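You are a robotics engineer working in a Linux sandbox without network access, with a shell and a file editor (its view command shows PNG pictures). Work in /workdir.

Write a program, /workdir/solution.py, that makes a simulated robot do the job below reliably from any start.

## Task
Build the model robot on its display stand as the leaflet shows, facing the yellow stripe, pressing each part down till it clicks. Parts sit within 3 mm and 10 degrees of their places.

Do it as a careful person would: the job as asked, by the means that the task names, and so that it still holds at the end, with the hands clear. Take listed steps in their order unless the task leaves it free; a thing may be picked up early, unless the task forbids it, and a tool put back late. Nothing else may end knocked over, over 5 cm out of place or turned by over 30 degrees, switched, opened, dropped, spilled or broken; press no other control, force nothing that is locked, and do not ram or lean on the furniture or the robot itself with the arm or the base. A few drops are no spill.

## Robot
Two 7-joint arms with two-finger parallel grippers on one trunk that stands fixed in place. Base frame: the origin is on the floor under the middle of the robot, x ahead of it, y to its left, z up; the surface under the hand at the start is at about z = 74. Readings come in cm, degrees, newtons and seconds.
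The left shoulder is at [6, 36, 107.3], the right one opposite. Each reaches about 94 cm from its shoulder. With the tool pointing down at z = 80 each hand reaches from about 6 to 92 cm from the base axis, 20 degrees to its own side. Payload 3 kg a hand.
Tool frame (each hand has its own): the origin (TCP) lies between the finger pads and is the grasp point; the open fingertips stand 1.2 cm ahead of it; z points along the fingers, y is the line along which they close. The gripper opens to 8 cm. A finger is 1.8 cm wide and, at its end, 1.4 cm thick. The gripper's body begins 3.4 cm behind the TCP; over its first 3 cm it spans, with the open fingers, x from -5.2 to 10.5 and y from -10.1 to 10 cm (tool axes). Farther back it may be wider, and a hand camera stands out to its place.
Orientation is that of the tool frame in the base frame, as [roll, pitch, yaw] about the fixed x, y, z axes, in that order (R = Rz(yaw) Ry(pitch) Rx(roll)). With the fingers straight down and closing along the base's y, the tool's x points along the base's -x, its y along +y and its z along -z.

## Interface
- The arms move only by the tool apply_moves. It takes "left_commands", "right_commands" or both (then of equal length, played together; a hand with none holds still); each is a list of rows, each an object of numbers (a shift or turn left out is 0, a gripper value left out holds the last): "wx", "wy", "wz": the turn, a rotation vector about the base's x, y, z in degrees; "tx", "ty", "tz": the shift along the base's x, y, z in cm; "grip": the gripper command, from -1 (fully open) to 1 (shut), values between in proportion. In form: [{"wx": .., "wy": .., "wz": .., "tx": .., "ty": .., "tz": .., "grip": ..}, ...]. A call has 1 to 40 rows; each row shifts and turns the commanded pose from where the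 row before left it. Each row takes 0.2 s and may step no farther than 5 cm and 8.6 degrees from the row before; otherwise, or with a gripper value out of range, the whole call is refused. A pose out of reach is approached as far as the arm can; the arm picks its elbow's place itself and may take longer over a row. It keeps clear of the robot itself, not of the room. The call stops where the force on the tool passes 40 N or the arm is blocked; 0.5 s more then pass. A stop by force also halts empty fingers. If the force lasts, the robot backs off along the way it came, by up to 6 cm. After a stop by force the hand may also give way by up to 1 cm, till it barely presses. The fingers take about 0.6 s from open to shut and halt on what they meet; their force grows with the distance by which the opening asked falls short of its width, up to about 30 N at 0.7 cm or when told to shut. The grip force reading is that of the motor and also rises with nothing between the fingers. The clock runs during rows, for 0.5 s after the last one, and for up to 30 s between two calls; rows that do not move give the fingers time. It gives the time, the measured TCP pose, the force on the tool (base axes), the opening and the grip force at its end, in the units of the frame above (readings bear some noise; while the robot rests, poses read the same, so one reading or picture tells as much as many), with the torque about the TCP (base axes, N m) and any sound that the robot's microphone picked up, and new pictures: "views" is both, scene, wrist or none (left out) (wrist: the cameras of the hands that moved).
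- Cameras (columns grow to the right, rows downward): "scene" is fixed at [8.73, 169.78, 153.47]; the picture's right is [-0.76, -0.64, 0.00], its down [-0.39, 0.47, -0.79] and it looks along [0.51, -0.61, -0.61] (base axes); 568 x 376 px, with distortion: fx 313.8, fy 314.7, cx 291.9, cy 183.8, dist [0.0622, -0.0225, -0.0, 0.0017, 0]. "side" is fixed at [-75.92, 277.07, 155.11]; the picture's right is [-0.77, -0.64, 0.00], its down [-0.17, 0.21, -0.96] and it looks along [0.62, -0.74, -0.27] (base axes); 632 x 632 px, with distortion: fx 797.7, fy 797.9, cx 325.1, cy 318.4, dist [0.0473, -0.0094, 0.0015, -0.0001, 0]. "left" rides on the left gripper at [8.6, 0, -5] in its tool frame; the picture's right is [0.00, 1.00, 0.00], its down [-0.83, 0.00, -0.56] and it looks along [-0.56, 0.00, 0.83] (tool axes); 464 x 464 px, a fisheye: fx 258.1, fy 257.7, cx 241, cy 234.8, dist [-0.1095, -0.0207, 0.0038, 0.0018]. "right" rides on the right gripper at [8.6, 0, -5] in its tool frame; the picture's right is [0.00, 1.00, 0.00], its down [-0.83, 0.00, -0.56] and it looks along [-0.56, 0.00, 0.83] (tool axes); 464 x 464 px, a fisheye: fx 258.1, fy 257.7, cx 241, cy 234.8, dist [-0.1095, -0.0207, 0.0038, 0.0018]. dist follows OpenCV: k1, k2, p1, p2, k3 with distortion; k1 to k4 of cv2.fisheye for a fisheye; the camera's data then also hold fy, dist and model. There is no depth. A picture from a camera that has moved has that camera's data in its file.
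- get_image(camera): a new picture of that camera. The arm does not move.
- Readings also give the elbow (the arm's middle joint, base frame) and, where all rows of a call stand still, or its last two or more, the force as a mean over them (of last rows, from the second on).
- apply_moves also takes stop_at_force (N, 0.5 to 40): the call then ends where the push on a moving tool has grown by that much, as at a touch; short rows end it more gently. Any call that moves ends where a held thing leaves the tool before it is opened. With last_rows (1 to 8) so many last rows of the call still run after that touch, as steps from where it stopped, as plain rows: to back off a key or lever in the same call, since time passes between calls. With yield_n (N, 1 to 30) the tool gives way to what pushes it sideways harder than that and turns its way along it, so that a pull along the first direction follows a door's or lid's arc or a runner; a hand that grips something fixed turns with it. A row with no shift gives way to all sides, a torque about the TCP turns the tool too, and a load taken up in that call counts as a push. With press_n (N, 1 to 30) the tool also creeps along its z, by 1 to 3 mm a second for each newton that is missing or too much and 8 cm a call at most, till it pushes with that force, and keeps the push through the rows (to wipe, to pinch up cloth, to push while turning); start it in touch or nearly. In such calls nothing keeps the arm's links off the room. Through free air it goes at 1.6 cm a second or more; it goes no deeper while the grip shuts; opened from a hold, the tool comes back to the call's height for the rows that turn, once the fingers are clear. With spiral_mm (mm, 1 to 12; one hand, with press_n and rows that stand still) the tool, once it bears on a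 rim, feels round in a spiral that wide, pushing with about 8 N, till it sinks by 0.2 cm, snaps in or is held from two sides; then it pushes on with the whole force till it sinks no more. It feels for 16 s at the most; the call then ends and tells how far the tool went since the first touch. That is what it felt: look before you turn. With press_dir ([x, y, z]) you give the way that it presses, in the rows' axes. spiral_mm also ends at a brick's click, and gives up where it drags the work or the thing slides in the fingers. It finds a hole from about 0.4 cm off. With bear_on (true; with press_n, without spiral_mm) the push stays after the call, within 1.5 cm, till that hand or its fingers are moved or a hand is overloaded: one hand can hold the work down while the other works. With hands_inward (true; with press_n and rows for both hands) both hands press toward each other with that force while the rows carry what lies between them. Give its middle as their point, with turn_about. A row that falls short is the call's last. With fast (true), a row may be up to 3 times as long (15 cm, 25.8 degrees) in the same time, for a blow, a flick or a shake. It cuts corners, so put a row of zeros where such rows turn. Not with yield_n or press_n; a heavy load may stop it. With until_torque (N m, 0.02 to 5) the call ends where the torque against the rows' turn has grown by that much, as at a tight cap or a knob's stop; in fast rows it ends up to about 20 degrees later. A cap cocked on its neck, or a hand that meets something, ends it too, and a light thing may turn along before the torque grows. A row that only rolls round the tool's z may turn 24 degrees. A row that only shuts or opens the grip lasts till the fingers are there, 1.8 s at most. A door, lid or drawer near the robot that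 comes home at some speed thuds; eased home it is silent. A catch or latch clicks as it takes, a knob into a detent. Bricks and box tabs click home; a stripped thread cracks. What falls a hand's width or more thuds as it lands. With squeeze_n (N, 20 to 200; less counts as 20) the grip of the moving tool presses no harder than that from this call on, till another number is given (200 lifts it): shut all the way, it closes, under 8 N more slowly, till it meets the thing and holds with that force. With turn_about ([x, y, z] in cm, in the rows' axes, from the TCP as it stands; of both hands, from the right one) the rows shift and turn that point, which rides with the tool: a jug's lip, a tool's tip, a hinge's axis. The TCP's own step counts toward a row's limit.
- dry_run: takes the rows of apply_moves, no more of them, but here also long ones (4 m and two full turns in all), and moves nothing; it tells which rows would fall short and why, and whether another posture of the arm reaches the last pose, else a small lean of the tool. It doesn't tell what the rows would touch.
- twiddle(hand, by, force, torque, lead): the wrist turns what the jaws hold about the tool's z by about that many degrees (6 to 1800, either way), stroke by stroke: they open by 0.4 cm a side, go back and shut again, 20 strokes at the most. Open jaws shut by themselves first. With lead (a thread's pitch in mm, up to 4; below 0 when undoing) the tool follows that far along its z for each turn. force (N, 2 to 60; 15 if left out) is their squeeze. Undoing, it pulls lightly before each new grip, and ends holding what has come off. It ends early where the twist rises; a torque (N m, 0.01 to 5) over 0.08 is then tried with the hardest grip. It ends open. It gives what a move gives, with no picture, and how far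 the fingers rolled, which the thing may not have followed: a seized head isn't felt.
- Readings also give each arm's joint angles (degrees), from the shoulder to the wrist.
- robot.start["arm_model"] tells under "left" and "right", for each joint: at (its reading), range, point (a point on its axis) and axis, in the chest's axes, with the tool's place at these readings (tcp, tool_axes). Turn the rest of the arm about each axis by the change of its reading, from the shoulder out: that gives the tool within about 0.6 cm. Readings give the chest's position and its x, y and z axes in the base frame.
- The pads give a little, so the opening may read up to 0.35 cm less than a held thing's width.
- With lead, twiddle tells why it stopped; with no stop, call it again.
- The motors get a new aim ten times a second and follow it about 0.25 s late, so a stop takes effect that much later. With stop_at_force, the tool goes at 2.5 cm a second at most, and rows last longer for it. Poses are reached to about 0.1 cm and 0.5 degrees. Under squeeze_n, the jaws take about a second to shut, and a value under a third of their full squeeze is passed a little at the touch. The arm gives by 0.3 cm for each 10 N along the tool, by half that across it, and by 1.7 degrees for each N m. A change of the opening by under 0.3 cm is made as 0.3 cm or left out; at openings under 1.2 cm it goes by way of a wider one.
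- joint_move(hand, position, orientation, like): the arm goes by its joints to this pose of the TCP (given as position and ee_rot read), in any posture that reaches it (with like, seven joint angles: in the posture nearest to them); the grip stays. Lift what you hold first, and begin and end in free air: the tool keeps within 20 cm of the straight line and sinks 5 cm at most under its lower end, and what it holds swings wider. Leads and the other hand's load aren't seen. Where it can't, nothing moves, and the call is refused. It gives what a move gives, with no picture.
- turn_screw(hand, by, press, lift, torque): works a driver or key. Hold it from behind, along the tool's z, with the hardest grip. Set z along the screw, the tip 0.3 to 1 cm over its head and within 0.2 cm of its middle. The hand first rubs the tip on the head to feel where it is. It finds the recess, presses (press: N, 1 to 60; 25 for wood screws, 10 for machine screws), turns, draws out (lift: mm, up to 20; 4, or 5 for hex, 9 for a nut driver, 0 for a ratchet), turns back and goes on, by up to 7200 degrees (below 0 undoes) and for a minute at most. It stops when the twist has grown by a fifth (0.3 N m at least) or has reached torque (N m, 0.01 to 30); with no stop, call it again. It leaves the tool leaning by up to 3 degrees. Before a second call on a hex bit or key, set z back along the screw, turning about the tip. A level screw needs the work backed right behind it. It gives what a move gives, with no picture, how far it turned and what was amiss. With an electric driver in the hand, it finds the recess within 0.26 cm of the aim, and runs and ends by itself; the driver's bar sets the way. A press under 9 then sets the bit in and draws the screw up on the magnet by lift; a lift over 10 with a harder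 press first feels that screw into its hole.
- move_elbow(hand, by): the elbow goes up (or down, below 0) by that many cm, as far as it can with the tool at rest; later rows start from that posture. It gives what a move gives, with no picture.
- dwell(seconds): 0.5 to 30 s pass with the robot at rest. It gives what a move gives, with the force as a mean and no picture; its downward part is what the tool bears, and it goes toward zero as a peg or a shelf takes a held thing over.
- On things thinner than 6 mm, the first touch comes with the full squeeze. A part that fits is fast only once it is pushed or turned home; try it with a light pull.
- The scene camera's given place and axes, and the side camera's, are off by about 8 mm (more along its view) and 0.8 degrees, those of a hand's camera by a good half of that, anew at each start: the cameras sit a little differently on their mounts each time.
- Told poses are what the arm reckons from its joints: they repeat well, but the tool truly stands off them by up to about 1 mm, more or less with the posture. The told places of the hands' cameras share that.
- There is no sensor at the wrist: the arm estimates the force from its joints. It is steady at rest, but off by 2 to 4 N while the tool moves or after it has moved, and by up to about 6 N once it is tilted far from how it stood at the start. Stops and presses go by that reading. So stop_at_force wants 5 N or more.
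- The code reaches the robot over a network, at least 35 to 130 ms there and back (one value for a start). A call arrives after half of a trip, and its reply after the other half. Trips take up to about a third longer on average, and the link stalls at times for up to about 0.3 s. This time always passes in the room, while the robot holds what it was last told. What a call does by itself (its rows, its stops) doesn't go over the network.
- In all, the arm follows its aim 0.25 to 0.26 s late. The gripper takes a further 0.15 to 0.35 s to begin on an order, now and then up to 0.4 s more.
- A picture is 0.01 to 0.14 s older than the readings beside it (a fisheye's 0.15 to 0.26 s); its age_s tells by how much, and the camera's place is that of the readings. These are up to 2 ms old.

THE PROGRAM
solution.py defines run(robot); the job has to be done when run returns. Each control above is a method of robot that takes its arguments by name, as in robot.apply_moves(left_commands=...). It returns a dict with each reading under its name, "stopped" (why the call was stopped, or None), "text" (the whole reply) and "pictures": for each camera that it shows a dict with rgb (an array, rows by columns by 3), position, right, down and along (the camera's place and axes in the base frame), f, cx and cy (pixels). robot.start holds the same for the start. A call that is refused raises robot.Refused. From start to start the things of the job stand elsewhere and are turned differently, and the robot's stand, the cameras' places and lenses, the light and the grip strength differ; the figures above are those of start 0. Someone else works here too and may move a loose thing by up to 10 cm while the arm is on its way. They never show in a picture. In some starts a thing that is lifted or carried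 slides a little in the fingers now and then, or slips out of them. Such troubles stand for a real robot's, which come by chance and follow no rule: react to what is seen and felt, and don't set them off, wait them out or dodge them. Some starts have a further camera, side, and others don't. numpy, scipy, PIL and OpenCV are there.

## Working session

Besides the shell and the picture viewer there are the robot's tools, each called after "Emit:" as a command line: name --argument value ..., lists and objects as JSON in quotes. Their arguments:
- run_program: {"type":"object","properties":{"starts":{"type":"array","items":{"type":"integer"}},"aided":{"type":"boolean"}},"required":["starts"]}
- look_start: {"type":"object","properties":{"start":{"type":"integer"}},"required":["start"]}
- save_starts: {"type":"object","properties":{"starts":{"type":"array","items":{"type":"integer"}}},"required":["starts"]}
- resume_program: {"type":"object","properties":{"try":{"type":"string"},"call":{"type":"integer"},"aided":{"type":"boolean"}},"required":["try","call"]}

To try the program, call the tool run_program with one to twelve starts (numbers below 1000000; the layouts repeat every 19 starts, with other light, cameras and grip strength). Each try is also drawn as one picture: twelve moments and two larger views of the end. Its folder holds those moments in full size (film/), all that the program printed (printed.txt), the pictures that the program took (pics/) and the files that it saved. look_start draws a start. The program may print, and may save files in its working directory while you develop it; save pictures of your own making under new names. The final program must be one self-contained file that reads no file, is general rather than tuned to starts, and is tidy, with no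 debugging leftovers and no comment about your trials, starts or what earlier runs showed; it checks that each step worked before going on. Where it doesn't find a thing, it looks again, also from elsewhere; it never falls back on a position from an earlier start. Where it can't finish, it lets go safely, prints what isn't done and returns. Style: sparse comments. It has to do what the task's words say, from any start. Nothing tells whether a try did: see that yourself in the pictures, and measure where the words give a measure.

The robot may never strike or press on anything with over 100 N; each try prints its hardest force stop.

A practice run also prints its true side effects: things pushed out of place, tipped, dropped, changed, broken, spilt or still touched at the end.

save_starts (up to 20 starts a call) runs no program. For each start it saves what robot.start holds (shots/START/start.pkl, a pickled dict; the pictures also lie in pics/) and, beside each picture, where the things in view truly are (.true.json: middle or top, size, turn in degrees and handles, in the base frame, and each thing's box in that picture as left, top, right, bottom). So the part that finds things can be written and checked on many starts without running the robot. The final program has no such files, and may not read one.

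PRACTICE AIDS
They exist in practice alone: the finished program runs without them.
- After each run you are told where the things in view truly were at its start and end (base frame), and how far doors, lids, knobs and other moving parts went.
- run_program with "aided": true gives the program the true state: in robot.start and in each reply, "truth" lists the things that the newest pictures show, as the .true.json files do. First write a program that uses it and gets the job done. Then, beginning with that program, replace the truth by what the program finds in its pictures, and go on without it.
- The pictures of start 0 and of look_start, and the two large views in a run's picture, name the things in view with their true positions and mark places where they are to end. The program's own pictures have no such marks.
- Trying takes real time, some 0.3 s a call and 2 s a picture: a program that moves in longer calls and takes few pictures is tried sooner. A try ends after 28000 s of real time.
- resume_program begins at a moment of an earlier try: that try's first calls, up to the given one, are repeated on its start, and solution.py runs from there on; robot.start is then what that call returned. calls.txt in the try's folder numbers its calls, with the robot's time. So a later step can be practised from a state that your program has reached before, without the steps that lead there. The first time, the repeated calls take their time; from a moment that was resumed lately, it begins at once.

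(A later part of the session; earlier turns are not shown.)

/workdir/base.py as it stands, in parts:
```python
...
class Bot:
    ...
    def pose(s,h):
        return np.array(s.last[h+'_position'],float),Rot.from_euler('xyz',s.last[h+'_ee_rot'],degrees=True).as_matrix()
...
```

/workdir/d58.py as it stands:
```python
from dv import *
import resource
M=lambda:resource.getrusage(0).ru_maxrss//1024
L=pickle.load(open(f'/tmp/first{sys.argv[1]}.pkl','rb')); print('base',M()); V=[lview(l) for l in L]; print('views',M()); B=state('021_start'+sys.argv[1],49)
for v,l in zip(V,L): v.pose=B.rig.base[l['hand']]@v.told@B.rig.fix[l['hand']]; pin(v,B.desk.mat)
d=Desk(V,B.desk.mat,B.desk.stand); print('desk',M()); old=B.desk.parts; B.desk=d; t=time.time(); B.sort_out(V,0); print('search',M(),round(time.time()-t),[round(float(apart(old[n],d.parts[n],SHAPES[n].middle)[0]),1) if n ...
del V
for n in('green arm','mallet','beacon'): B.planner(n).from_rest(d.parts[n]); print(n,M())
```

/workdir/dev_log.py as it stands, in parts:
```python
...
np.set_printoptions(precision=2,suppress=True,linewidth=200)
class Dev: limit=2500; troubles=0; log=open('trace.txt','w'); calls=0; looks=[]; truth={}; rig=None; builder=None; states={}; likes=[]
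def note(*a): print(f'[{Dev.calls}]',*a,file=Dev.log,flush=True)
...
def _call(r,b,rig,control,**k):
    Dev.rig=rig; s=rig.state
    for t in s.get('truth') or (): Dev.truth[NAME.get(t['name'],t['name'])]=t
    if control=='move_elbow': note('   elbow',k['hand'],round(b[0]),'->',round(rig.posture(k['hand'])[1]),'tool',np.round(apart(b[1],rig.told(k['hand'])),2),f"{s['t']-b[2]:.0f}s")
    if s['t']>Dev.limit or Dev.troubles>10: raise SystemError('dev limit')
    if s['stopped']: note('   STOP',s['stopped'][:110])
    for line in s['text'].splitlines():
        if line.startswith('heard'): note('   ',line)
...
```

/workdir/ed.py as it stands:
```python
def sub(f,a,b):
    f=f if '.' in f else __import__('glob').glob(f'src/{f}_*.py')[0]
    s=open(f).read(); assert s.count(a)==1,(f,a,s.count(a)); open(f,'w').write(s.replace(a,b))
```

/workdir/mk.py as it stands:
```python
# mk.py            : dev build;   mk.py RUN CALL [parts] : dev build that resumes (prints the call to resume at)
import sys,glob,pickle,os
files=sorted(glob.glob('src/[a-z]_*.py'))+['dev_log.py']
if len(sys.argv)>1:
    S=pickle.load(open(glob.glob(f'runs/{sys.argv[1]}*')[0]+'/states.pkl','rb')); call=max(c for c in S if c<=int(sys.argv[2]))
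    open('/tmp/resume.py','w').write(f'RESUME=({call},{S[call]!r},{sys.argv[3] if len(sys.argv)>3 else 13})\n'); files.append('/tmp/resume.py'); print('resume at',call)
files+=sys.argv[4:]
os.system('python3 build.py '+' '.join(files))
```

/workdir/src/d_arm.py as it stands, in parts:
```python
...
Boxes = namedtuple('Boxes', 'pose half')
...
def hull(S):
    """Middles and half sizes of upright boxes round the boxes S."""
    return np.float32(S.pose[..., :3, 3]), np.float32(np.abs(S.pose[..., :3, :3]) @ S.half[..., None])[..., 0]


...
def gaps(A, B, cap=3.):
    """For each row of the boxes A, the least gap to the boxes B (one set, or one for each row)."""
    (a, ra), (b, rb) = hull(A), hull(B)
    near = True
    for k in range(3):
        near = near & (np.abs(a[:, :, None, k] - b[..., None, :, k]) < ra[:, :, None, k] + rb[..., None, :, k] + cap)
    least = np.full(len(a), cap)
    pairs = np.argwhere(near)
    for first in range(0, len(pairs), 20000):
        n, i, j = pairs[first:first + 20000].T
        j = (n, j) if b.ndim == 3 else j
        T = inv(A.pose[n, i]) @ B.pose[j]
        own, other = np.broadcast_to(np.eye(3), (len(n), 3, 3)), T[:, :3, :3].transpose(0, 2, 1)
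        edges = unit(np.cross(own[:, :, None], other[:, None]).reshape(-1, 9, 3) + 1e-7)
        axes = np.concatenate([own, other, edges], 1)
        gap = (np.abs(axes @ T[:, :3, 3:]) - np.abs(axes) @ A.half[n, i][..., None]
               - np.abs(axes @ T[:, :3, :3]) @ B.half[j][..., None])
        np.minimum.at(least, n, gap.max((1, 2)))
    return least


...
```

```bash
cd /workdir && cat src/a_geo.py src/b_shapes.py
```

```text
"""Builds the model robot on its display stand, part by part as the leaflet shows.

Lengths are in cm. Poses are 4 x 4 matrices. A part's frame has its origin in its socket,
x toward the model's green side, y toward its back and z up.
"""
import itertools
import re
from collections import namedtuple
from contextlib import contextmanager
from functools import cached_property, lru_cache

import cv2
import numpy as np
from scipy import ndimage, sparse
from scipy.sparse.csgraph import dijkstra
from scipy.spatial import ConvexHull, cKDTree
from scipy.spatial.transform import Rotation, Slerp

X, Y, Z = np.eye(3)
HANDS = ('left', 'right')
SIDE = {'left': 1, 'right': -1}
OTHER = {'left': 'right', 'right': 'left'}


class Trouble(Exception):
    """A step did not work out as planned."""


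class NoWay(Trouble):
    """No free way for a move was found."""


class Moved(Trouble):
    """The stand is not where it was last seen."""


class Unsure(Trouble):
    """It is not clear how a part sits in the hand."""


class Lost(Trouble):
    """The work cannot go on."""


# ---------------------------------------------------------------- geometry

def norm(v):
    return np.linalg.norm(v, axis=-1)


def unit(v):
    return v / (norm(v)[..., None] + 1e-12)


def frame(R=np.eye(3), p=np.zeros(3)):
    R, p = np.asarray(R, float), np.asarray(p, float)
    T = np.zeros(np.broadcast_shapes(R.shape[:-2], p.shape[:-1]) + (4, 4))
    T[..., :3, :3], T[..., :3, 3], T[..., 3, 3] = R, p, 1
    return T


def shift(p):
    return frame(p=p)


def placed(T, position):
    return frame(T[..., :3, :3], position)


def turn(axis, degrees):
    return frame(Rotation.from_rotvec(np.multiply.outer(np.radians(degrees), axis)).as_matrix())


def twist(x):
    return frame(Rotation.from_rotvec(x[3:6]).as_matrix(), x[:3])


def untwist(T):
    return np.concatenate([T[..., :3, 3], Rotation.from_matrix(T[..., :3, :3]).as_rotvec()], -1)


def inv(T):
    R = np.swapaxes(T[..., :3, :3], -1, -2)
    return frame(R, -(R @ T[..., :3, 3:])[..., 0])


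def apply(T, points):
    moved = points @ np.swapaxes(T[..., :3, :3], -1, -2)
    return moved + (T[:3, 3] if T.ndim == 2 else T[..., None, :3, 3])


def angle(a, b):
    return np.degrees(np.arccos(np.clip((unit(a) * unit(b)).sum(-1), -1, 1)))


def swing(a, b):
    """The least turn that takes direction a to direction b."""
    axis = np.cross(a, b)
    if norm(axis) < 1e-6:
        axis = np.cross(a, X if abs(a[0]) < .9 else Y)
    return turn(unit(axis), angle(a, b))


def heading(T):
    return np.degrees(np.arctan2(T[1, 0], T[0, 0]))


def apart(A, B, point=np.zeros(3)):
    """Distance at a point of the body, and angle, between two of its poses."""
    return norm(apply(A, point) - apply(B, point)), np.degrees(norm(untwist(inv(A) @ B)[3:]))


def lattice(*axes):
    return np.stack(np.meshgrid(*axes, indexing='ij'), -1).reshape(-1, len(axes))


def solve(residual, size, scale, stiffness, rounds=3, pull=None):
    """Robust Gauss-Newton from zero; stiffness weighs the unknowns, or else pull(x)."""
    pull = pull or (lambda x: x)
    x, steps = np.zeros(size), 1e-5 * np.eye(size)
    for _ in range(rounds):
        r, d = residual(x), pull(x)
        J = np.stack([residual(x + e) - r for e in steps], 1) * 1e5
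        K = np.stack([pull(x + e) - d for e in steps], 1) * 1e5
        weight = 1 / (1 + (r / scale) ** 2)
        x = x - np.linalg.solve((J.T * weight) @ J + (K.T * stiffness) @ K + 1e-6 * np.eye(size),
                                J.T @ (weight * r) + K.T @ (stiffness * d))
    return x
from a_geo import *


# ---------------------------------------------------------------- shapes

DARK, GREY, WHITE, ORANGE, RED, GREEN, YELLOW, TEAL, WOOD, BLUE = range(10)
Solid = namedtuple('Solid', 'colour corners rounded')


def block(colour, x0, x1, y0, y1, z0, z1, radius=0.):
    low, high = np.array([x0, y0, z0], float), np.array([x1, y1, z1], float)
    bevel = np.minimum(.586 * radius, .45 * (high - low))
    signs = lattice(*[(-1, 1)] * 3)
    corners = np.vstack([(low + high) / 2 + signs * ((high - low) / 2 - bevel * (1 - e)) for e in np.eye(3)])
    return Solid(colour, np.unique(corners.round(6), axis=0), radius > 0)


def rod(colour, u, v, *rings, axis=2):
    """A round solid through rings of (place along the axis, radius)."""
    a = np.arange(16) * np.pi / 8
    corners = np.vstack([np.c_[u + r * np.cos(a), v + r * np.sin(a), np.full(16, w)] for w, r in rings])
    return Solid(colour, np.roll(corners, (axis + 1) % 3, 1), True)


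def slab(colour, outline, w0, w1, axis=2):
    corners = np.array([(u, v, w) for u, v in outline for w in (w0, w1)], float)
    return Solid(colour, np.roll(corners, (axis + 1) % 3, 1), False)


def peg(x, y, z):
    return block(GREY, x - .33, x + .33, y - .33, y + .33, z, z + .68)


def red_twin(solids):
    return [Solid(RED if s.colour == GREEN else s.colour, s.corners * (-1, 1, 1), s.rounded) for s in solids]


class Shape:
    """A body made of convex solids, with points along its edges."""

    def __init__(self, solids, step=.2):
        self.solids, planes, edges = solids, [], []
        for index, solid in enumerate(solids):
            hull = ConvexHull(solid.corners)
            faces = hull.equations
            planes.append(faces[np.unique(faces.round(4) + 0., axis=0, return_index=True)[1]])
            for face, neighbours in enumerate(hull.neighbors):
                for k, other in enumerate(neighbours):
                    if other > face and faces[face, :3] @ faces[other, :3] < .999:
                        a, b = solid.corners[np.delete(hull.simplices[face], k)]
                        count = max(1, round(norm(b - a) / step))
                        rest = (*unit(b - a), *faces[face, :3], *faces[other, :3], norm(b - a) / count, index)
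                        edges += [(*(a + (b - a) * (i + .5) / count), *rest) for i in range(count)]
        self.points, self.along, self.face_a, self.face_b, rest = np.split(np.array(edges), (3, 6, 9, 12), 1)
        self.length, self.owner = rest[:, 0], rest[:, 1].astype(int)
        self.planes = planes
        self.colours = np.array([s.colour for s in solids])
        self.rounded = np.array([s.rounded for s in solids])
        self.bounds = np.array([np.c_[s.corners.min(0), s.corners.max(0)].ravel() for s in solids])
        self.corners = np.vstack([s.corners for s in solids])
        self.middle = (self.corners.min(0) + self.corners.max(0)) / 2
        self.radius = norm(self.corners - self.middle).max()

    def cast(self, origin, rays):
        """Where the rays first hit, in ray lengths (inf for a miss), which solid, and its normal there."""
        origin = np.broadcast_to(origin, rays.shape)
        depth, which, normal = np.full(len(rays), np.inf), np.zeros(len(rays), int), np.zeros((len(rays), 3))
        rays = np.where(np.abs(rays) < 1e-9, 1e-9, rays)
        for index, (planes, bounds) in enumerate(zip(self.planes, self.bounds)):
            a, b = (bounds[0::2] - origin) / rays, (bounds[1::2] - origin) / rays
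            i = np.flatnonzero(np.minimum(a, b).max(1) < np.minimum(np.maximum(a, b).min(1), depth))
            if len(i):
                slope = rays[i] @ planes[:, :3].T + 1e-12
                t = -(origin[i] @ planes[:, :3].T + planes[:, 3]) / slope
                entry, leave = np.where(slope < 0, t, -np.inf), np.where(slope < 0, np.inf, t).min(1)
                near = entry.max(1)
                hit = (near <= leave) & (near > 0) & (near < depth[i])
                depth[i[hit]], which[i[hit]], normal[i[hit]] = near[hit], index, planes[entry[hit].argmax(1), :3]
        return depth, which, normal

    def outline(self, eye):
        """Edge points seen from the eye: their indices, outward directions, and the colours in and out (-1: none)."""
        rays = self.points - eye
        a, b = (rays * self.face_a).sum(1) < 0, (rays * self.face_b).sum(1) < 0
        i = np.flatnonzero(a != b)
        rays = rays[i]
        out = unit(np.cross(self.along[i], rays))
        out *= np.sign((out * (self.face_a[i] + self.face_b[i])).sum(1) + 1e-9)[:, None]
        depth, which, _ = self.cast(eye, np.vstack([rays - .015 * out, rays + .01 * out, rays + .08 * out]))
        depth, which = depth.reshape(3, -1), which.reshape(3, -1)
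        seen = np.isfinite(depth[0]) & (which[0] == self.owner[i]) & (depth[1] > 1 - .06 / norm(rays))
        beyond = np.where(np.isfinite(depth[2]), self.colours[which[2]], -1)
        return i[seen], out[seen], self.colours[which[0]][seen], beyond[seen]


def plinth(inset, z):
    corners = [(7 - inset, 3.5 - .4 * inset), (4.5 - .4 * inset, 6 - inset)]
    return [(x * a, y * b, z) for x, y in corners for a in (-1, 1) for b in (-1, 1)]


LEG = [block(DARK, -1.38, 1.38, -3, 1.76, 0, 1.2, .12), block(ORANGE, -1.26, 1.26, -1.27, 1.45, 1.2, 4.57, .3),
       block(WHITE, -.87, .87, -.87, 1.07, 4.57, 6.78, .25), peg(0, 0, 6.8),
       block(ORANGE, -1.1, 1.1, -2.92, -1.75, 1.2, 1.36, .1), block(GREEN, -.88, .88, -1.8, -1.25, 3.24, 4.98, .2),
       block(GREEN, 1.25, 1.77, -.6, 1.06, 1.82, 3.8, .15)]
ARM = [block(GREY, -.7, 3.1, -.98, .98, 0, 1.3, .1), peg(1.87, 0, 1.3), block(WHITE, 1.31, 2.89, -.78, .78, -2.75, 0, .15),
       block(ORANGE, 1.05, 3.15, -3.15, 1.15, -4.55, -2.78, .2), block(GREEN, .97, 3.23, -3.78, -3.13, -4.57, -2.75, .05),
       block(DARK, 1.25, 2.95, -5.58, -3.82, -4.45, -2.9, .1), peg(2.07, -4.7, -2.9)]
GUARD = [block(GREEN, -1.37, 1.37, -1.47, 1.47, 0, 1.56, .3), block(WHITE, -.9, .9, -1, 1, 1.56, 1.62)]
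SOLIDS = {
    'stand': [Solid(DARK, np.array(plinth(.15, -1.4) + plinth(0, -1.22) + plinth(0, -.18) + plinth(.15, 0)), True),
              block(GREEN, 4, 5.2, -.8, .8, 0, .03), block(RED, -5.2, -4, -.8, .8, 0, .03),
              block(YELLOW, -4, 4, -5.5, -4.3, 0, .03), peg(2.1, 0, 0), peg(-2.1, 0, 0)],
    'green leg': LEG, 'red leg': red_twin(LEG),
    'waist': [block(GREY, -3.17, 3.17, -1.38, 1.58, 0, 1.69, .2), peg(0, 0, 1.7),
              block(ORANGE, -.75, .75, -1.76, -1.38, .18, 1.6, .1), block(WHITE, 1.22, 2.78, -1.49, -1.38, .4, 1.4, .05),
              block(WHITE, -2.78, -1.22, -1.49, -1.38, .4, 1.4, .05)],
    'chest': [block(DARK, -1.8, 1.8, -1.4, 1.4, 0, 1.2, .1), block(ORANGE, -2.47, 2.47, -1.87, 1.57, 1.2, 4.37, .35),
              peg(0, 0, 4.4), block(GREEN, 2.47, 4.3, -.89, .89, 1.9, 2.68, .08), peg(3.43, 0, 2.7),
              block(RED, -4.3, -2.47, -.89, .89, 1.9, 2.68, .08), peg(-3.43, 0, 2.7),
              block(GREY, -.88, .88, 1.4, 3.5, .5, 1.3, .08), peg(0, 2.8, 1.3),
              block(TEAL, -1.2, 1.2, -1.98, -1.87, 2.31, 3.73)],
    'backpack': [block(GREY, -1.87, 1.87, -1, 1, 0, 3.16, .15), block(YELLOW, -.7, .7, 1, 1.11, .78, 2.56),
                 rod(DARK, 1.1, .12, (3.16, .58), (4.56, .58)), rod(DARK, -1.1, .12, (3.16, .58), (4.56, .58))],
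    'green arm': ARM, 'red arm': red_twin(ARM),
    'head': [block(WHITE, -1.46, 1.46, -1.37, 1.37, 0, 2.57, .25), rod(GREY, 0, 0, (2.57, .3), (3.12, .3)),
             rod(ORANGE, 0, 1.42, (1.46, .6), (1.59, .6), axis=0), rod(ORANGE, 0, 1.42, (-1.59, .6), (-1.46, .6), axis=0),
             block(TEAL, -1.18, 1.18, -1.47, -1.37, 1.12, 1.95)],
    'beacon': [rod(DARK, 0, 0, (0, .8), (.72, .8)), rod(YELLOW, 0, 0, (.72, .78), (1.3, .78), (1.7, .58), (1.97, .25))],
    'green guard': GUARD, 'red guard': red_twin(GUARD),
    'shield': [block(GREY, -.77, .77, -1.1, .7, 0, 1.38, .08),
               slab(WHITE, [(2.97, -1.98), (2.97, 1.98), (-1.55, 1.98), (-3.05, 1), (-3.05, -1), (-1.55, -1.98)], -1.5, -1.1, axis=1)],
    'mallet': [block(DARK, -.68, .68, -.68, .68, 0, 1.38, .08), rod(GREY, 0, 0, (1.38, .32), (4.02, .32)),
               block(YELLOW, -.78, .78, -1.47, 1.47, 4.02, 5.57, .12)],
}
SHAPES = {name: Shape(solids) for name, solids in SOLIDS.items()}

# The leaflet's order, with each part's socket in the stand's frame.
SEATS = {'green leg': (2.1, 0, 0), 'red leg': (-2.1, 0, 0), 'waist': (0, 0, 6.8), 'chest': (0, 0, 8.5),
         'backpack': (0, 2.8, 9.8), 'green arm': (3.43, 0, 11.2), 'red arm': (-3.43, 0, 11.2), 'head': (0, 0, 12.9),
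         'beacon': (0, 0, 15.5), 'green guard': (5.3, 0, 12.5), 'red guard': (-5.3, 0, 12.5),
         'mallet': (-5.5, -4.7, 8.3), 'shield': (5.5, -4.7, 8.3)}

# A push far from the model's middle would prise its waist off. The free hand takes that load at one of
# these spots, propping the model up (1) or holding its other side down (-1).
BRACES = {'green arm': [(-3.4, 0, 11.88, -1), (-1.8, 0, 12.87, -1)], 'red arm': [(5.3, 0, 13.18, -1)],
          'green guard': [(6.53, 0, 6.65, 1), (-5.3, 0, 13.18, -1)], 'red guard': [(-6.53, 0, 6.65, 1), (5.3, 0, 14.12, -1)],
          'shield': [(6.38, -4.9, 6.75, 1), (6.38, -4.5, 6.75, 1), (6.66, -3.6, 6.63, 1)],
          'mallet': [(-6.38, -5.1, 6.75, 1), (-5.93, -5.58, 6.75, 1), (-6.38, -4.5, 6.75, 1)]}
UNBRACED = 4  # how far from the middle a push may do without a brace


def lever(name):
    return norm(SEATS[name][:2])


def symmetries(name):
    period = {'beacon': 15, 'mallet': 180, 'green guard': 180, 'red guard': 180}.get(name, 360)
    return turn(Z, np.arange(0, 360, period))


@lru_cache(None)
def rests(name, steadiness):
    """The poses on the plane z = 0, with the middle over the origin, from which a part takes so many degrees to tip."""
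    shape = SHAPES[name]
    volumes = [ConvexHull(solid.corners).volume for solid in shape.solids]
    centre = np.average([solid.corners.mean(0) for solid in shape.solids], 0, volumes)
    hull = ConvexHull(shape.corners)
    found = []
    for face in hull.equations[np.argsort(-(hull.equations @ np.r_[centre, 1]))]:
        foot = centre - (face @ np.r_[centre, 1]) * face[:3]
        touching = shape.corners[shape.corners @ face[:3] + face[3] > -.01]
        T = swing(face[:3], -Z)
        edges = ConvexHull(apply(T, touching)[:, :2]).equations
        steady = np.degrees(np.arctan2(-(edges @ np.r_[apply(T, foot)[:2], 1]).max(), norm(centre - foot)))
        twins = symmetries(name)[:, :3, :3] @ -face[:3]
        if steady > steadiness and all(angle(twins, U[2, :3]).min() > 20 for U in found):
            found.append(shift([*-apply(T, shape.middle)[:2], -face[3]]) @ T)
    return found if name != 'stand' else [shift(1.4 * Z)]


def leanings(name):
    """Poses of all tilts with one corner on the plane z = 0, as of a part that has fallen against another."""
    shape, k = SHAPES[name], np.arange(72) + .5
    tilts = turn(Y, np.degrees(np.arccos(1 - k / 36))) @ turn(Z, 137.5 * k)
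    return [shift([*-apply(T, shape.middle)[:2], -apply(T, shape.corners)[:, 2].min()]) @ T for T in tilts]
```

```bash
cd /workdir && export OMP_NUM_THREADS=1 && python3 - <<'E'
from ed import sub
sub('d','''    (a, ra), (b, rb) = hull(A), hull(B)
    near = True''','''    if len(A.pose) > 1000 and B.pose.ndim == 3:
        return np.concatenate([gaps(Boxes(*some), B, cap) for some in zip(*(np.array_split(a, 2) for a in A))])
    (a, ra), (b, rb) = hull(A), hull(B)
    near = True''')
sub('dev_log.py','limit=2500','limit=3600')
sub('dev_log.py','Dev.troubles>10','Dev.troubles>14')
E
python3 d58.py 62; time python3 fake.py 021_start62 | tail -5; python3 mk.py
```

```text
base 94
views 193
desk 193
search 246 23 [0.0, 0.0, 0.0, 0.0, 0.0, 0.0, 0.0, 0.0, 0.0, 0.0, 0.0, 0.0, 0.0]
green arm 246
mallet 246
beacon 246
green leg hand_over [l] 7s 212 | red leg hand_over e [l] 4s 259 | waist [l] 2s 125 | chest [l] 2s 126 | backpack hand_over [r] 5s 292 | green arm lay [rv] 32s 331 | red arm [lv] 5s 267 | head lay [l] 6s 348 | beacon hand_over e [l] 19s 287 | green guard e [rv] 7s 284 | red guard [lv] poke:waist [l] 7s 345 | mallet hand_over [l^] 21s 397 | shield hand_over e e [l^] 14s 495 | [] 0
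2424 lines
real	2m11.846s
user	2m10.025s
sys	0m1.796s
```

Emit:
run_program --starts '[95,98,99,101,102,105,106,108,109,110,111,112]' --aided true

```text
start 95: the program ran to its end; ended at 2235 s after 1371 calls; force stops 0; side effects: none; picture: runs/022_start95/film.png
truly, at the start (base frame, cm): red trimmed leg middle [65.3, 12.2, 76.4], turned 19.0 degrees; green trimmed leg middle [62.1, -36.5, 76.3], turned -95.0 degrees; robot waist middle [63.6, 20.7, 76.0], turned -170.0 degrees; robot chest middle [66.9, 31.1, 77.3], turned 91.0 degrees; robot backpack middle [71.8, 40.7, 75.8], turned -78.0 degrees; red trimmed arm middle [51.7, 1.8, 76.7], turned 107.0 degrees; red shoulder guard middle [50.6, 34.2, 75.4], turned -64.0 degrees; green trimmed arm middle [74.8, -33.4, 75.9], turned -7.0 degrees; green shoulder guard middle [71.9, -14.4, 75.6], turned -109.0 degrees; robot head middle [50.4, -24.4, 76.1], turned -23.0 degrees; yellow beacon middle [74.9, -25.0, 75.5], turned -22.0 degrees; robot shield middle [64.0, -30.0, 75.9], turned 102.0 degrees; robot mallet middle [57.4, -37.7, 75.6], turned 41.0 degrees; robot leaflet middle [87.9, -23.0, 87.3], turned -90.0 degrees; display stand middle [67.0, 0.0, 75.8], turned -90.0 degrees; blue craft board middle [63.5, 0.0, 76.2], turned -90.0 degrees
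truly, at the end (base frame, cm): red trimmed leg middle [66.9, 2.1, 80.0], turned -90.0 degrees; green trimmed leg middle [66.9, -2.6, 80.0], turned -89.0 degrees; robot waist middle [67.4, -0.2, 84.3], turned -91.0 degrees; robot chest middle [68.3, -0.2, 87.4], turned -91.0 degrees; robot backpack middle [70.3, -0.3, 88.5], turned -91.0 degrees; red trimmed arm middle [65.4, 4.5, 86.3], turned -91.0 degrees; red shoulder guard middle [67.6, 5.1, 89.7], turned -91.0 degrees; green trimmed arm middle [65.3, -4.9, 86.2], turned -91.0 degrees; green shoulder guard middle [67.5, -5.5, 89.7], turned -91.0 degrees; robot head middle [67.5, -0.2, 90.8], turned -92.0 degrees; yellow beacon middle [67.5, -0.2, 92.8], turned -83.0 degrees; robot shield middle [62.3, -5.6, 84.7], turned -91.0 degrees; robot mallet middle [62.9, 5.4, 87.5], turned -91.0 degrees; wind-up radio crank middle [70.5, 58.6, 83.9], turned to -0.0 degrees (shut 0.0, open 360.0); spares drawer middle [63.1, -70.4, 102.4], slid to 0.0 (shut 0.0, open 9.5); washers drawer middle [63.1, -70.4, 108.3], slid to 0.0 (shut 0.0, open 9.5)
truly, parts that move: spares drawer slides from 0 (shut) to 95 (open) mm: 0 at the start, 0 to 0 on the way, 0 at the end; washers drawer slides from 0 (shut) to 95 (open) mm: 0 at the start, 0 to 0 on the way, 0 at the end; cells drawer slides from 0 (shut) to 95 (open) mm: -0 at the start, -0 to -0 on the way, -0 at the end; calculator plus button slides from 0 (shut) to 2 (open) mm: -0 at the start, -0 to -0 on the way, -0 at the end; calculator clear button slides from 0 (shut) to 2 (open) mm: -0 at the start, -0 to -0 on the way, -0 at the end; calculator zero button slides from 0 (shut) to 2 (open) mm: -0 at the start, -0 to -0 on the way, -0 at the end; calculator equals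 button slides from 0 (shut) to 2 (open) mm: -0 at the start, -0 to -0 on the way, -0 at the end; wind-up radio crank turns from 0 (shut) to 360 (open) degrees: -0 at the start, -0 to -0 on the way, -0 at the end
All parts are on the model.
Not heard to click home: 1 of the joints.
built 13 calls 1371 pictures 158 cpu 326 min 51 MB 258

start 98: the program ran to its end; ended at 632 s after 397 calls; force stops 0; side effects: none; picture: runs/022_start98/film.png
truly, at the start (base frame, cm): red trimmed leg middle [58.0, -2.7, 76.4], turned -139.0 degrees; green trimmed leg middle [78.1, -36.2, 76.3], turned -129.0 degrees; robot waist middle [65.1, 7.8, 76.0], turned 161.0 degrees; robot chest middle [74.7, 15.1, 77.3], turned -86.0 degrees; robot backpack middle [58.4, 32.0, 75.8], turned -154.0 degrees; red trimmed arm middle [78.3, 4.3, 76.7], turned 47.0 degrees; red shoulder guard middle [61.7, 20.1, 75.6], turned 17.0 degrees; green trimmed arm middle [62.7, -32.5, 76.2], turned -108.0 degrees; green shoulder guard middle [69.5, -28.7, 75.6], turned 174.0 degrees; robot head middle [67.7, -52.8, 76.4], turned 109.0 degrees; yellow beacon middle [67.4, -46.3, 75.5], turned -12.0 degrees; robot shield middle [67.8, -38.7, 75.9], turned -145.0 degrees; robot mallet middle [69.6, -21.5, 75.6], turned 89.0 degrees; wind-up radio crank middle [75.3, 45.4, 83.9], turned to -0.0 degrees (shut 0.0, open 360.0); fifty yen coin middle [85.5, 24.8, 74.5], turned -31.0 degrees; five hundred yen coin middle [85.5, 18.1, 74.5], turned 0.0 degrees
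truly, at the end (base frame, cm): red trimmed leg middle [71.8, -8.0, 80.0], turned -86.0 degrees; green trimmed leg middle [72.1, -12.6, 80.0], turned -86.0 degrees; robot waist middle [72.4, -10.3, 84.2], turned -86.0 degrees; robot chest middle [73.3, -10.2, 87.3], turned -86.0 degrees; robot backpack middle [75.5, -9.8, 88.5], turned -84.0 degrees; red trimmed arm middle [78.3, 4.3, 76.7], turned 47.0 degrees; red shoulder guard middle [61.7, 20.1, 75.6], turned 17.0 degrees; green trimmed arm middle [61.4, 7.9, 76.2], turned 91.0 degrees; green shoulder guard middle [69.5, -28.7, 75.6], turned 174.0 degrees; robot head middle [67.7, -52.8, 76.4], turned 109.0 degrees; yellow beacon middle [67.5, -46.3, 75.6], turned -12.0 degrees; robot shield middle [67.8, -38.7, 75.9], turned -145.0 degrees; robot mallet middle [69.7, -21.4, 75.6], turned 89.0 degrees; blue craft board middle [68.5, -10.0, 76.2], turned -90.0 degrees; display stand middle [72.5, -10.3, 75.8], turned -86.0 degrees; calculator clear button middle [84.1, 9.0, 75.6], slid to -0.0 (shut 0.0, open 0.2)
truly, parts that move: wind-up radio crank turns from 0 (shut) to 360 (open) degrees: -0 at the start, -0 to -0 on the way, -0 at the end; spares drawer slides from 0 (shut) to 95 (open) mm: 0 at the start, 0 to 0 on the way, 0 at the end; washers drawer slides from 0 (shut) to 95 (open) mm: 0 at the start, 0 to 0 on the way, 0 at the end; calculator plus button slides from 0 (shut) to 2 (open) mm: -0 at the start, -0 to -0 on the way, -0 at the end; calculator clear button slides from 0 (shut) to 2 (open) mm: -0 at the start, -0 to -0 on the way, -0 at the end; calculator zero button slides from 0 (shut) to 2 (open) mm: -0 at the start, -0 to -0 on the way, -0 at the end; calculator equals button slides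 from 0 (shut) to 2 (open) mm: -0 at the start, -0 to -0 on the way, -0 at the end; wind-up radio mode switch slides from 0 (shut) to 16 (open) mm: 0 at the start, 0 to 0 on the way, 0 at the end
Cannot go on: the green arm could not be fitted (the right hand finds no free way).
While withdrawing: the right hand finds no free way.
While withdrawing: the right hand finds no free way.
Not fitted: green arm, red arm, head, beacon, green guard, red guard, mallet, shield.
built 5 calls 397 pictures 67 cpu 194 min 18 MB 249

start 99: the program ran to its end; ended at 1687 s after 1093 calls; force stops 0; side effects: none; picture: runs/022_start99/film.png
truly, at the start (base frame, cm): red trimmed leg middle [58.3, 8.7, 76.4], turned 14.0 degrees; green trimmed leg middle [57.1, -35.7, 76.3], turned 86.0 degrees; robot waist middle [56.8, 18.8, 76.0], turned 174.0 degrees; robot chest middle [71.0, 18.9, 77.3], turned -178.0 degrees; robot backpack middle [70.4, 32.1, 75.8], turned -11.0 degrees; red trimmed arm middle [75.8, 12.7, 76.7], turned 51.0 degrees; red shoulder guard middle [57.2, 26.6, 75.6], turned -103.0 degrees; green trimmed arm middle [67.4, -17.8, 76.2], turned -89.0 degrees; green shoulder guard middle [73.3, -50.1, 75.3], turned -7.0 degrees; robot head middle [79.2, -34.9, 76.4], turned 167.0 degrees; yellow beacon middle [68.3, -26.6, 75.5], turned -73.0 degrees; robot shield middle [67.5, -42.8, 75.9], turned -127.0 degrees; robot mallet middle [69.9, -36.9, 75.6], turned -100.0 degrees; wind-up radio crank middle [76.7, 50.6, 83.9], turned to -0.0 degrees (shut 0.0, open 360.0); fifty yen coin middle [85.5, 29.8, 74.5], turned -31.0 degrees; five hundred yen coin middle [85.5, 23.1, 74.5], turned 0.0 degrees
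truly, at the end (base frame, cm): red trimmed leg middle [71.6, -2.7, 80.0], turned -90.0 degrees; green trimmed leg middle [71.6, -7.3, 80.0], turned -91.0 degrees; robot waist middle [72.1, -5.1, 84.2], turned -90.0 degrees; robot chest middle [73.0, -5.1, 87.3], turned -90.0 degrees; robot backpack middle [75.0, -5.1, 88.3], turned -90.0 degrees; red trimmed arm middle [70.0, -0.4, 86.1], turned -89.0 degrees; red shoulder guard middle [72.2, 0.2, 89.5], turned 90.0 degrees; green trimmed arm middle [70.0, -9.7, 86.1], turned -90.0 degrees; green shoulder guard middle [72.2, -10.4, 89.5], turned 90.0 degrees; robot head middle [72.2, -5.1, 90.7], turned -90.0 degrees; yellow beacon middle [72.2, -5.1, 92.7], turned -154.0 degrees; robot shield middle [67.1, -10.6, 84.5], turned -89.0 degrees; robot mallet middle [67.5, 0.4, 87.3], turned -90.0 degrees; wind-up radio crank middle [76.7, 50.6, 83.9], turned to -0.0 degrees (shut 0.0, open 360.0); spares drawer middle [68.1, -75.4, 102.4], slid to 0.0 (shut 0.0, open 9.5); washers drawer middle [68.1, -75.4, 108.3], slid to 0.0 (shut 0.0, open 9.5)
truly, parts that move: wind-up radio crank turns from 0 (shut) to 360 (open) degrees: -0 at the start, -0 to -0 on the way, -0 at the end; spares drawer slides from 0 (shut) to 95 (open) mm: 0 at the start, 0 to 0 on the way, 0 at the end; washers drawer slides from 0 (shut) to 95 (open) mm: 0 at the start, 0 to 0 on the way, 0 at the end; cells drawer slides from 0 (shut) to 95 (open) mm: -0 at the start, -0 to -0 on the way, -0 at the end; calculator plus button slides from 0 (shut) to 2 (open) mm: -0 at the start, -0 to -0 on the way, -0 at the end; calculator clear button slides from 0 (shut) to 2 (open) mm: -0 at the start, -0 to -0 on the way, -0 at the end; calculator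 zero button slides from 0 (shut) to 2 (open) mm: -0 at the start, -0 to -0 on the way, -0 at the end; calculator equals button slides from 0 (shut) to 2 (open) mm: -0 at the start, -0 to -0 on the way, -0 at the end
All parts are on the model.
built 13 calls 1093 pictures 152 cpu 225 min 40 MB 261

start 101: the program ran to its end; ended at 1819 s after 1037 calls; force stops 0; side effects: none; picture: runs/022_start101/film.png
truly, at the start (base frame, cm): red trimmed leg middle [44.8, -2.1, 76.4], turned 167.0 degrees; green trimmed leg middle [61.6, -39.1, 76.3], turned 77.0 degrees; robot waist middle [51.3, 17.9, 76.0], turned 107.0 degrees; robot chest middle [59.7, 15.1, 77.3], turned -86.0 degrees; robot backpack middle [64.1, 23.1, 75.8], turned -144.0 degrees; red trimmed arm middle [49.2, 8.5, 76.7], turned -116.0 degrees; red shoulder guard middle [42.0, 18.5, 75.6], turned 165.0 degrees; green trimmed arm middle [57.6, -26.9, 76.2], turned 102.0 degrees; green shoulder guard middle [43.5, -30.0, 75.6], turned -154.0 degrees; robot head middle [54.9, -54.9, 76.2], turned -27.0 degrees; yellow beacon middle [66.9, -25.8, 74.7], turned -13.0 degrees; robot shield middle [45.2, -47.8, 75.9], turned -135.0 degrees; robot mallet middle [64.6, -34.2, 75.6], turned -45.0 degrees; blue craft board middle [53.5, -10.0, 76.2], turned -90.0 degrees; display stand middle [57.0, -10.0, 75.8], turned -90.0 degrees; calculator clear button middle [69.1, 9.1, 75.6], slid to -0.0 (shut 0.0, open 0.2)
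truly, at the end (base frame, cm): red trimmed leg middle [56.6, -8.1, 80.0], turned -89.0 degrees; green trimmed leg middle [56.7, -12.7, 80.0], turned -89.0 degrees; robot waist middle [57.1, -10.4, 84.2], turned -89.0 degrees; robot chest middle [58.0, -10.4, 87.3], turned -89.0 degrees; robot backpack middle [60.0, -10.3, 88.4], turned -90.0 degrees; red trimmed arm middle [55.0, -5.7, 86.1], turned -89.0 degrees; red shoulder guard middle [57.2, -5.1, 89.5], turned -89.0 degrees; green trimmed arm middle [55.1, -15.1, 86.1], turned -89.0 degrees; green shoulder guard middle [57.3, -15.7, 89.5], turned 92.0 degrees; robot head middle [57.2, -10.4, 90.7], turned -89.0 degrees; yellow beacon middle [57.2, -10.4, 92.7], turned 160.0 degrees; robot shield middle [52.2, -15.9, 84.5], turned -89.0 degrees; robot mallet middle [52.5, -4.9, 87.3], turned -89.0 degrees; wind-up radio crank middle [61.1, 46.2, 83.9], turned to -0.0 degrees (shut 0.0, open 360.0); spares drawer middle [53.1, -80.4, 102.4], slid to 0.0 (shut 0.0, open 9.5); folded glasses middle [50.2, -64.7, 76.1], turned -13.0 degrees
truly, parts that move: calculator clear button slides from 0 (shut) to 2 (open) mm: -0 at the start, -0 to -0 on the way, -0 at the end; spares drawer slides from 0 (shut) to 95 (open) mm: 0 at the start, 0 to 0 on the way, 0 at the end; washers drawer slides from 0 (shut) to 95 (open) mm: 0 at the start, 0 to 0 on the way, 0 at the end; calculator plus button slides from 0 (shut) to 2 (open) mm: -0 at the start, -0 to -0 on the way, -0 at the end; calculator zero button slides from 0 (shut) to 2 (open) mm: -0 at the start, -0 to -0 on the way, -0 at the end; calculator equals button slides from 0 (shut) to 2 (open) mm: -0 at the start, -0 to -0 on the way, -0 at the end; wind-up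 radio crank turns from 0 (shut) to 360 (open) degrees: -0 at the start, -0 to -0 on the way, -0 at the end; wind-up radio mode switch slides from 0 (shut) to 16 (open) mm: 0 at the start, 0 to 0 on the way, 0 at the end
All parts are on the model.
built 13 calls 1037 pictures 145 cpu 343 min 44 MB 262

start 102: the program ran to its end; ended at 1823 s after 1042 calls; force stops 0; side effects: none; picture: runs/022_start102/film.png
truly, at the start (base frame, cm): red trimmed leg middle [40.5, -1.4, 75.8], turned 169.0 degrees; green trimmed leg middle [54.8, -22.6, 76.3], turned 23.0 degrees; robot waist middle [61.6, 22.4, 76.0], turned 99.0 degrees; robot chest middle [43.5, 34.5, 77.3], turned 87.0 degrees; robot backpack middle [66.4, 36.1, 75.8], turned 40.0 degrees; red trimmed arm middle [43.3, 8.2, 76.7], turned -139.0 degrees; red shoulder guard middle [52.7, 31.6, 75.6], turned -13.0 degrees; green trimmed arm middle [41.9, -10.7, 75.9], turned 170.0 degrees; green shoulder guard middle [50.8, -13.8, 75.6], turned -79.0 degrees; robot head middle [44.2, -39.8, 76.4], turned 56.0 degrees; yellow beacon middle [43.6, -26.5, 75.5], turned -1.0 degrees; robot shield middle [56.1, -37.3, 75.9], turned 6.0 degrees; robot mallet middle [64.0, -25.0, 75.6], turned -93.0 degrees; calculator clear button middle [69.1, 19.1, 75.6], slid to -0.0 (shut 0.0, open 0.2); calculator zero button middle [69.1, 16.4, 75.6], slid to -0.0 (shut 0.0, open 0.2); calculator one button middle [71.6, 19.1, 75.6], slid to -0.0 (shut 0.0, open 0.2)
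truly, at the end (base frame, cm): red trimmed leg middle [56.7, 2.3, 80.0], turned -90.0 degrees; green trimmed leg middle [56.7, -2.3, 80.0], turned -90.0 degrees; robot waist middle [57.2, 0.0, 84.2], turned -90.0 degrees; robot chest middle [58.0, 0.0, 87.3], turned -89.0 degrees; robot backpack middle [60.1, 0.0, 88.4], turned -90.0 degrees; red trimmed arm middle [55.0, 4.6, 86.1], turned -89.0 degrees; red shoulder guard middle [57.2, 5.3, 89.5], turned -89.0 degrees; green trimmed arm middle [55.1, -4.7, 86.1], turned -89.0 degrees; green shoulder guard middle [57.4, -5.3, 89.5], turned -90.0 degrees; robot head middle [57.3, -0.1, 90.8], turned -89.0 degrees; yellow beacon middle [57.3, -0.1, 92.7], turned -114.0 degrees; robot shield middle [52.2, -5.6, 84.5], turned -91.0 degrees; robot mallet middle [52.5, 5.4, 87.3], turned -89.0 degrees; wind-up radio crank middle [58.5, 55.6, 83.9], turned to -0.0 degrees (shut 0.0, open 360.0); spares drawer middle [53.1, -70.4, 102.4], slid to 0.0 (shut 0.0, open 9.5); washers drawer middle [53.1, -70.4, 108.3], slid to 0.0 (shut 0.0, open 9.5)
truly, parts that move: calculator clear button slides from 0 (shut) to 2 (open) mm: -0 at the start, -0 to -0 on the way, -0 at the end; calculator zero button slides from 0 (shut) to 2 (open) mm: -0 at the start, -0 to -0 on the way, -0 at the end; calculator one button slides from 0 (shut) to 2 (open) mm: -0 at the start, -0 to -0 on the way, -0 at the end; calculator plus button slides from 0 (shut) to 2 (open) mm: -0 at the start, -0 to -0 on the way, -0 at the end; calculator equals button slides from 0 (shut) to 2 (open) mm: -0 at the start, -0 to -0 on the way, -0 at the end; wind-up radio crank turns from 0 (shut) to 360 (open) degrees: -0 at the start, -0 to -0 on the way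, -0 at the end; wind-up radio mode switch slides from 0 (shut) to 16 (open) mm: 0 at the start, 0 to 0 on the way, 0 at the end; washers drawer slides from 0 (shut) to 95 (open) mm: 0 at the start, 0 to 0 on the way, 0 at the end
All parts are on the model.
built 13 calls 1042 pictures 142 cpu 319 min 44 MB 258

start 105: the program ran to its end; ended at 571 s after 325 calls; force stops 0; side effects: none; picture: runs/022_start105/film.png
truly, at the start (base frame, cm): red trimmed leg middle [60.6, 21.8, 76.4], turned -19.0 degrees; green trimmed leg middle [50.0, -27.5, 75.9], turned -180.0 degrees; robot waist middle [74.0, 14.7, 76.0], turned 114.0 degrees; robot chest middle [64.8, 30.9, 77.3], turned 93.0 degrees; robot backpack middle [65.8, 38.9, 75.8], turned 114.0 degrees; red trimmed arm middle [55.1, -3.9, 76.7], turned 157.0 degrees; red shoulder guard middle [56.6, 9.1, 75.6], turned -73.0 degrees; green trimmed arm middle [64.7, -17.2, 76.2], turned -2.0 degrees; green shoulder guard middle [74.0, -15.6, 75.6], turned 158.0 degrees; robot head middle [50.4, -17.8, 76.1], turned 77.0 degrees; yellow beacon middle [73.6, -33.7, 75.5], turned -10.0 degrees; robot shield middle [64.8, -37.0, 75.9], turned -105.0 degrees; robot mallet middle [64.8, -26.5, 75.6], turned -67.0 degrees; wind-up radio crank middle [68.4, 51.5, 83.9], turned to -0.0 degrees (shut 0.0, open 360.0); robot leaflet middle [87.5, -24.0, 87.3], turned -90.0 degrees; wind-up radio mode switch middle [65.0, 52.6, 77.1], slid to 0.0 (shut 0.0, open 1.6)
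truly, at the end (base frame, cm): red trimmed leg middle [66.5, 2.3, 80.0], turned -90.0 degrees; green trimmed leg middle [66.5, -2.3, 80.0], turned -90.0 degrees; robot waist middle [67.0, 0.0, 84.2], turned -90.0 degrees; robot chest middle [67.8, 0.0, 87.3], turned -91.0 degrees; robot backpack middle [61.4, 21.5, 75.8], turned 11.0 degrees; red trimmed arm middle [55.1, -3.9, 76.7], turned 157.0 degrees; red shoulder guard middle [56.6, 9.1, 75.6], turned -73.0 degrees; green trimmed arm middle [64.8, -17.2, 76.2], turned -2.0 degrees; green shoulder guard middle [74.0, -15.6, 75.6], turned 158.0 degrees; robot head middle [50.4, -17.8, 76.1], turned 77.0 degrees; yellow beacon middle [73.6, -33.7, 75.5], turned -9.0 degrees; robot shield middle [64.8, -37.0, 75.9], turned -105.0 degrees; robot mallet middle [64.8, -26.5, 75.6], turned -67.0 degrees; wind-up radio crank middle [68.4, 51.5, 83.9], turned to -0.0 degrees (shut 0.0, open 360.0); spares drawer middle [63.1, -70.4, 102.4], slid to 0.0 (shut 0.0, open 9.5); wind-up radio mode switch middle [65.0, 52.6, 77.1], slid to 0.0 (shut 0.0, open 1.6)
truly, parts that move: wind-up radio crank turns from 0 (shut) to 360 (open) degrees: -0 at the start, -0 to -0 on the way, -0 at the end; wind-up radio mode switch slides from 0 (shut) to 16 (open) mm: 0 at the start, 0 to 0 on the way, 0 at the end; spares drawer slides from 0 (shut) to 95 (open) mm: 0 at the start, 0 to 0 on the way, 0 at the end; calculator plus button slides from 0 (shut) to 2 (open) mm: -0 at the start, -0 to -0 on the way, -0 at the end; calculator clear button slides from 0 (shut) to 2 (open) mm: -0 at the start, -0 to -0 on the way, -0 at the end; calculator zero button slides from 0 (shut) to 2 (open) mm: -0 at the start, -0 to -0 on the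 way, -0 at the end; calculator equals button slides from 0 (shut) to 2 (open) mm: -0 at the start, -0 to -0 on the way, -0 at the end; washers drawer slides from 0 (shut) to 95 (open) mm: 0 at the start, 0 to 0 on the way, 0 at the end
Cannot go on: the backpack could not be fitted (the left hand finds no free way).
While withdrawing: the left hand finds no free way.
Not fitted: backpack, green arm, red arm, head, beacon, green guard, red guard, mallet, shield.
built 4 calls 325 pictures 58 cpu 129 min 15 MB 252

start 106: the program ran to its end; ended at 1020 s after 516 calls; force stops 0; side effects: none; picture: runs/022_start106/film.png
truly, at the start (base frame, cm): red trimmed leg middle [54.5, 1.9, 75.4], turned 140.0 degrees; green trimmed leg middle [57.5, -22.8, 76.3], turned 50.0 degrees; robot waist middle [76.1, 3.1, 76.0], turned 34.0 degrees; robot chest middle [74.0, 22.5, 77.3], turned -100.0 degrees; robot backpack middle [58.9, 31.5, 75.8], turned -8.0 degrees; red trimmed arm middle [58.5, -14.0, 76.7], turned 138.0 degrees; red shoulder guard middle [61.3, 7.2, 75.6], turned 47.0 degrees; green trimmed arm middle [58.9, -46.1, 76.2], turned 38.0 degrees; green shoulder guard middle [69.2, -36.1, 75.6], turned -113.0 degrees; robot head middle [79.4, -21.7, 76.4], turned -6.0 degrees; yellow beacon middle [82.3, -44.4, 74.9], turned 54.0 degrees; robot shield middle [55.7, -34.9, 75.8], turned -57.0 degrees; robot mallet middle [78.8, -51.5, 75.6], turned 69.0 degrees; calculator clear button middle [84.1, 9.1, 75.6], slid to -0.0 (shut 0.0, open 0.2); calculator zero button middle [84.1, 6.4, 75.6], slid to -0.0 (shut 0.0, open 0.2); wind-up radio crank middle [73.8, 42.1, 83.9], turned to -0.0 degrees (shut 0.0, open 360.0)
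truly, at the end (base frame, cm): red trimmed leg middle [71.5, -7.7, 80.0], turned -91.0 degrees; green trimmed leg middle [71.5, -12.3, 80.0], turned -90.0 degrees; robot waist middle [72.0, -10.0, 84.2], turned -90.0 degrees; robot chest middle [72.8, -10.0, 87.3], turned -90.0 degrees; robot backpack middle [73.1, 7.8, 75.8], turned -90.0 degrees; red trimmed arm middle [58.5, -14.0, 76.7], turned 138.0 degrees; red shoulder guard middle [61.3, 7.2, 75.6], turned 47.0 degrees; green trimmed arm middle [58.9, -46.0, 76.2], turned 38.0 degrees; green shoulder guard middle [69.2, -36.1, 75.6], turned -113.0 degrees; robot head middle [79.4, -21.7, 76.4], turned -6.0 degrees; yellow beacon middle [82.3, -44.4, 74.9], turned 54.0 degrees; robot shield middle [55.7, -34.9, 75.8], turned -57.0 degrees; robot mallet middle [78.8, -51.5, 75.6], turned 69.0 degrees; wind-up radio crank middle [73.8, 42.1, 83.9], turned to -0.0 degrees (shut 0.0, open 360.0); spares drawer middle [68.1, -80.4, 102.4], slid to 0.0 (shut 0.0, open 9.5); wind-up radio mode switch middle [70.3, 43.1, 77.1], slid to 0.0 (shut 0.0, open 1.6)
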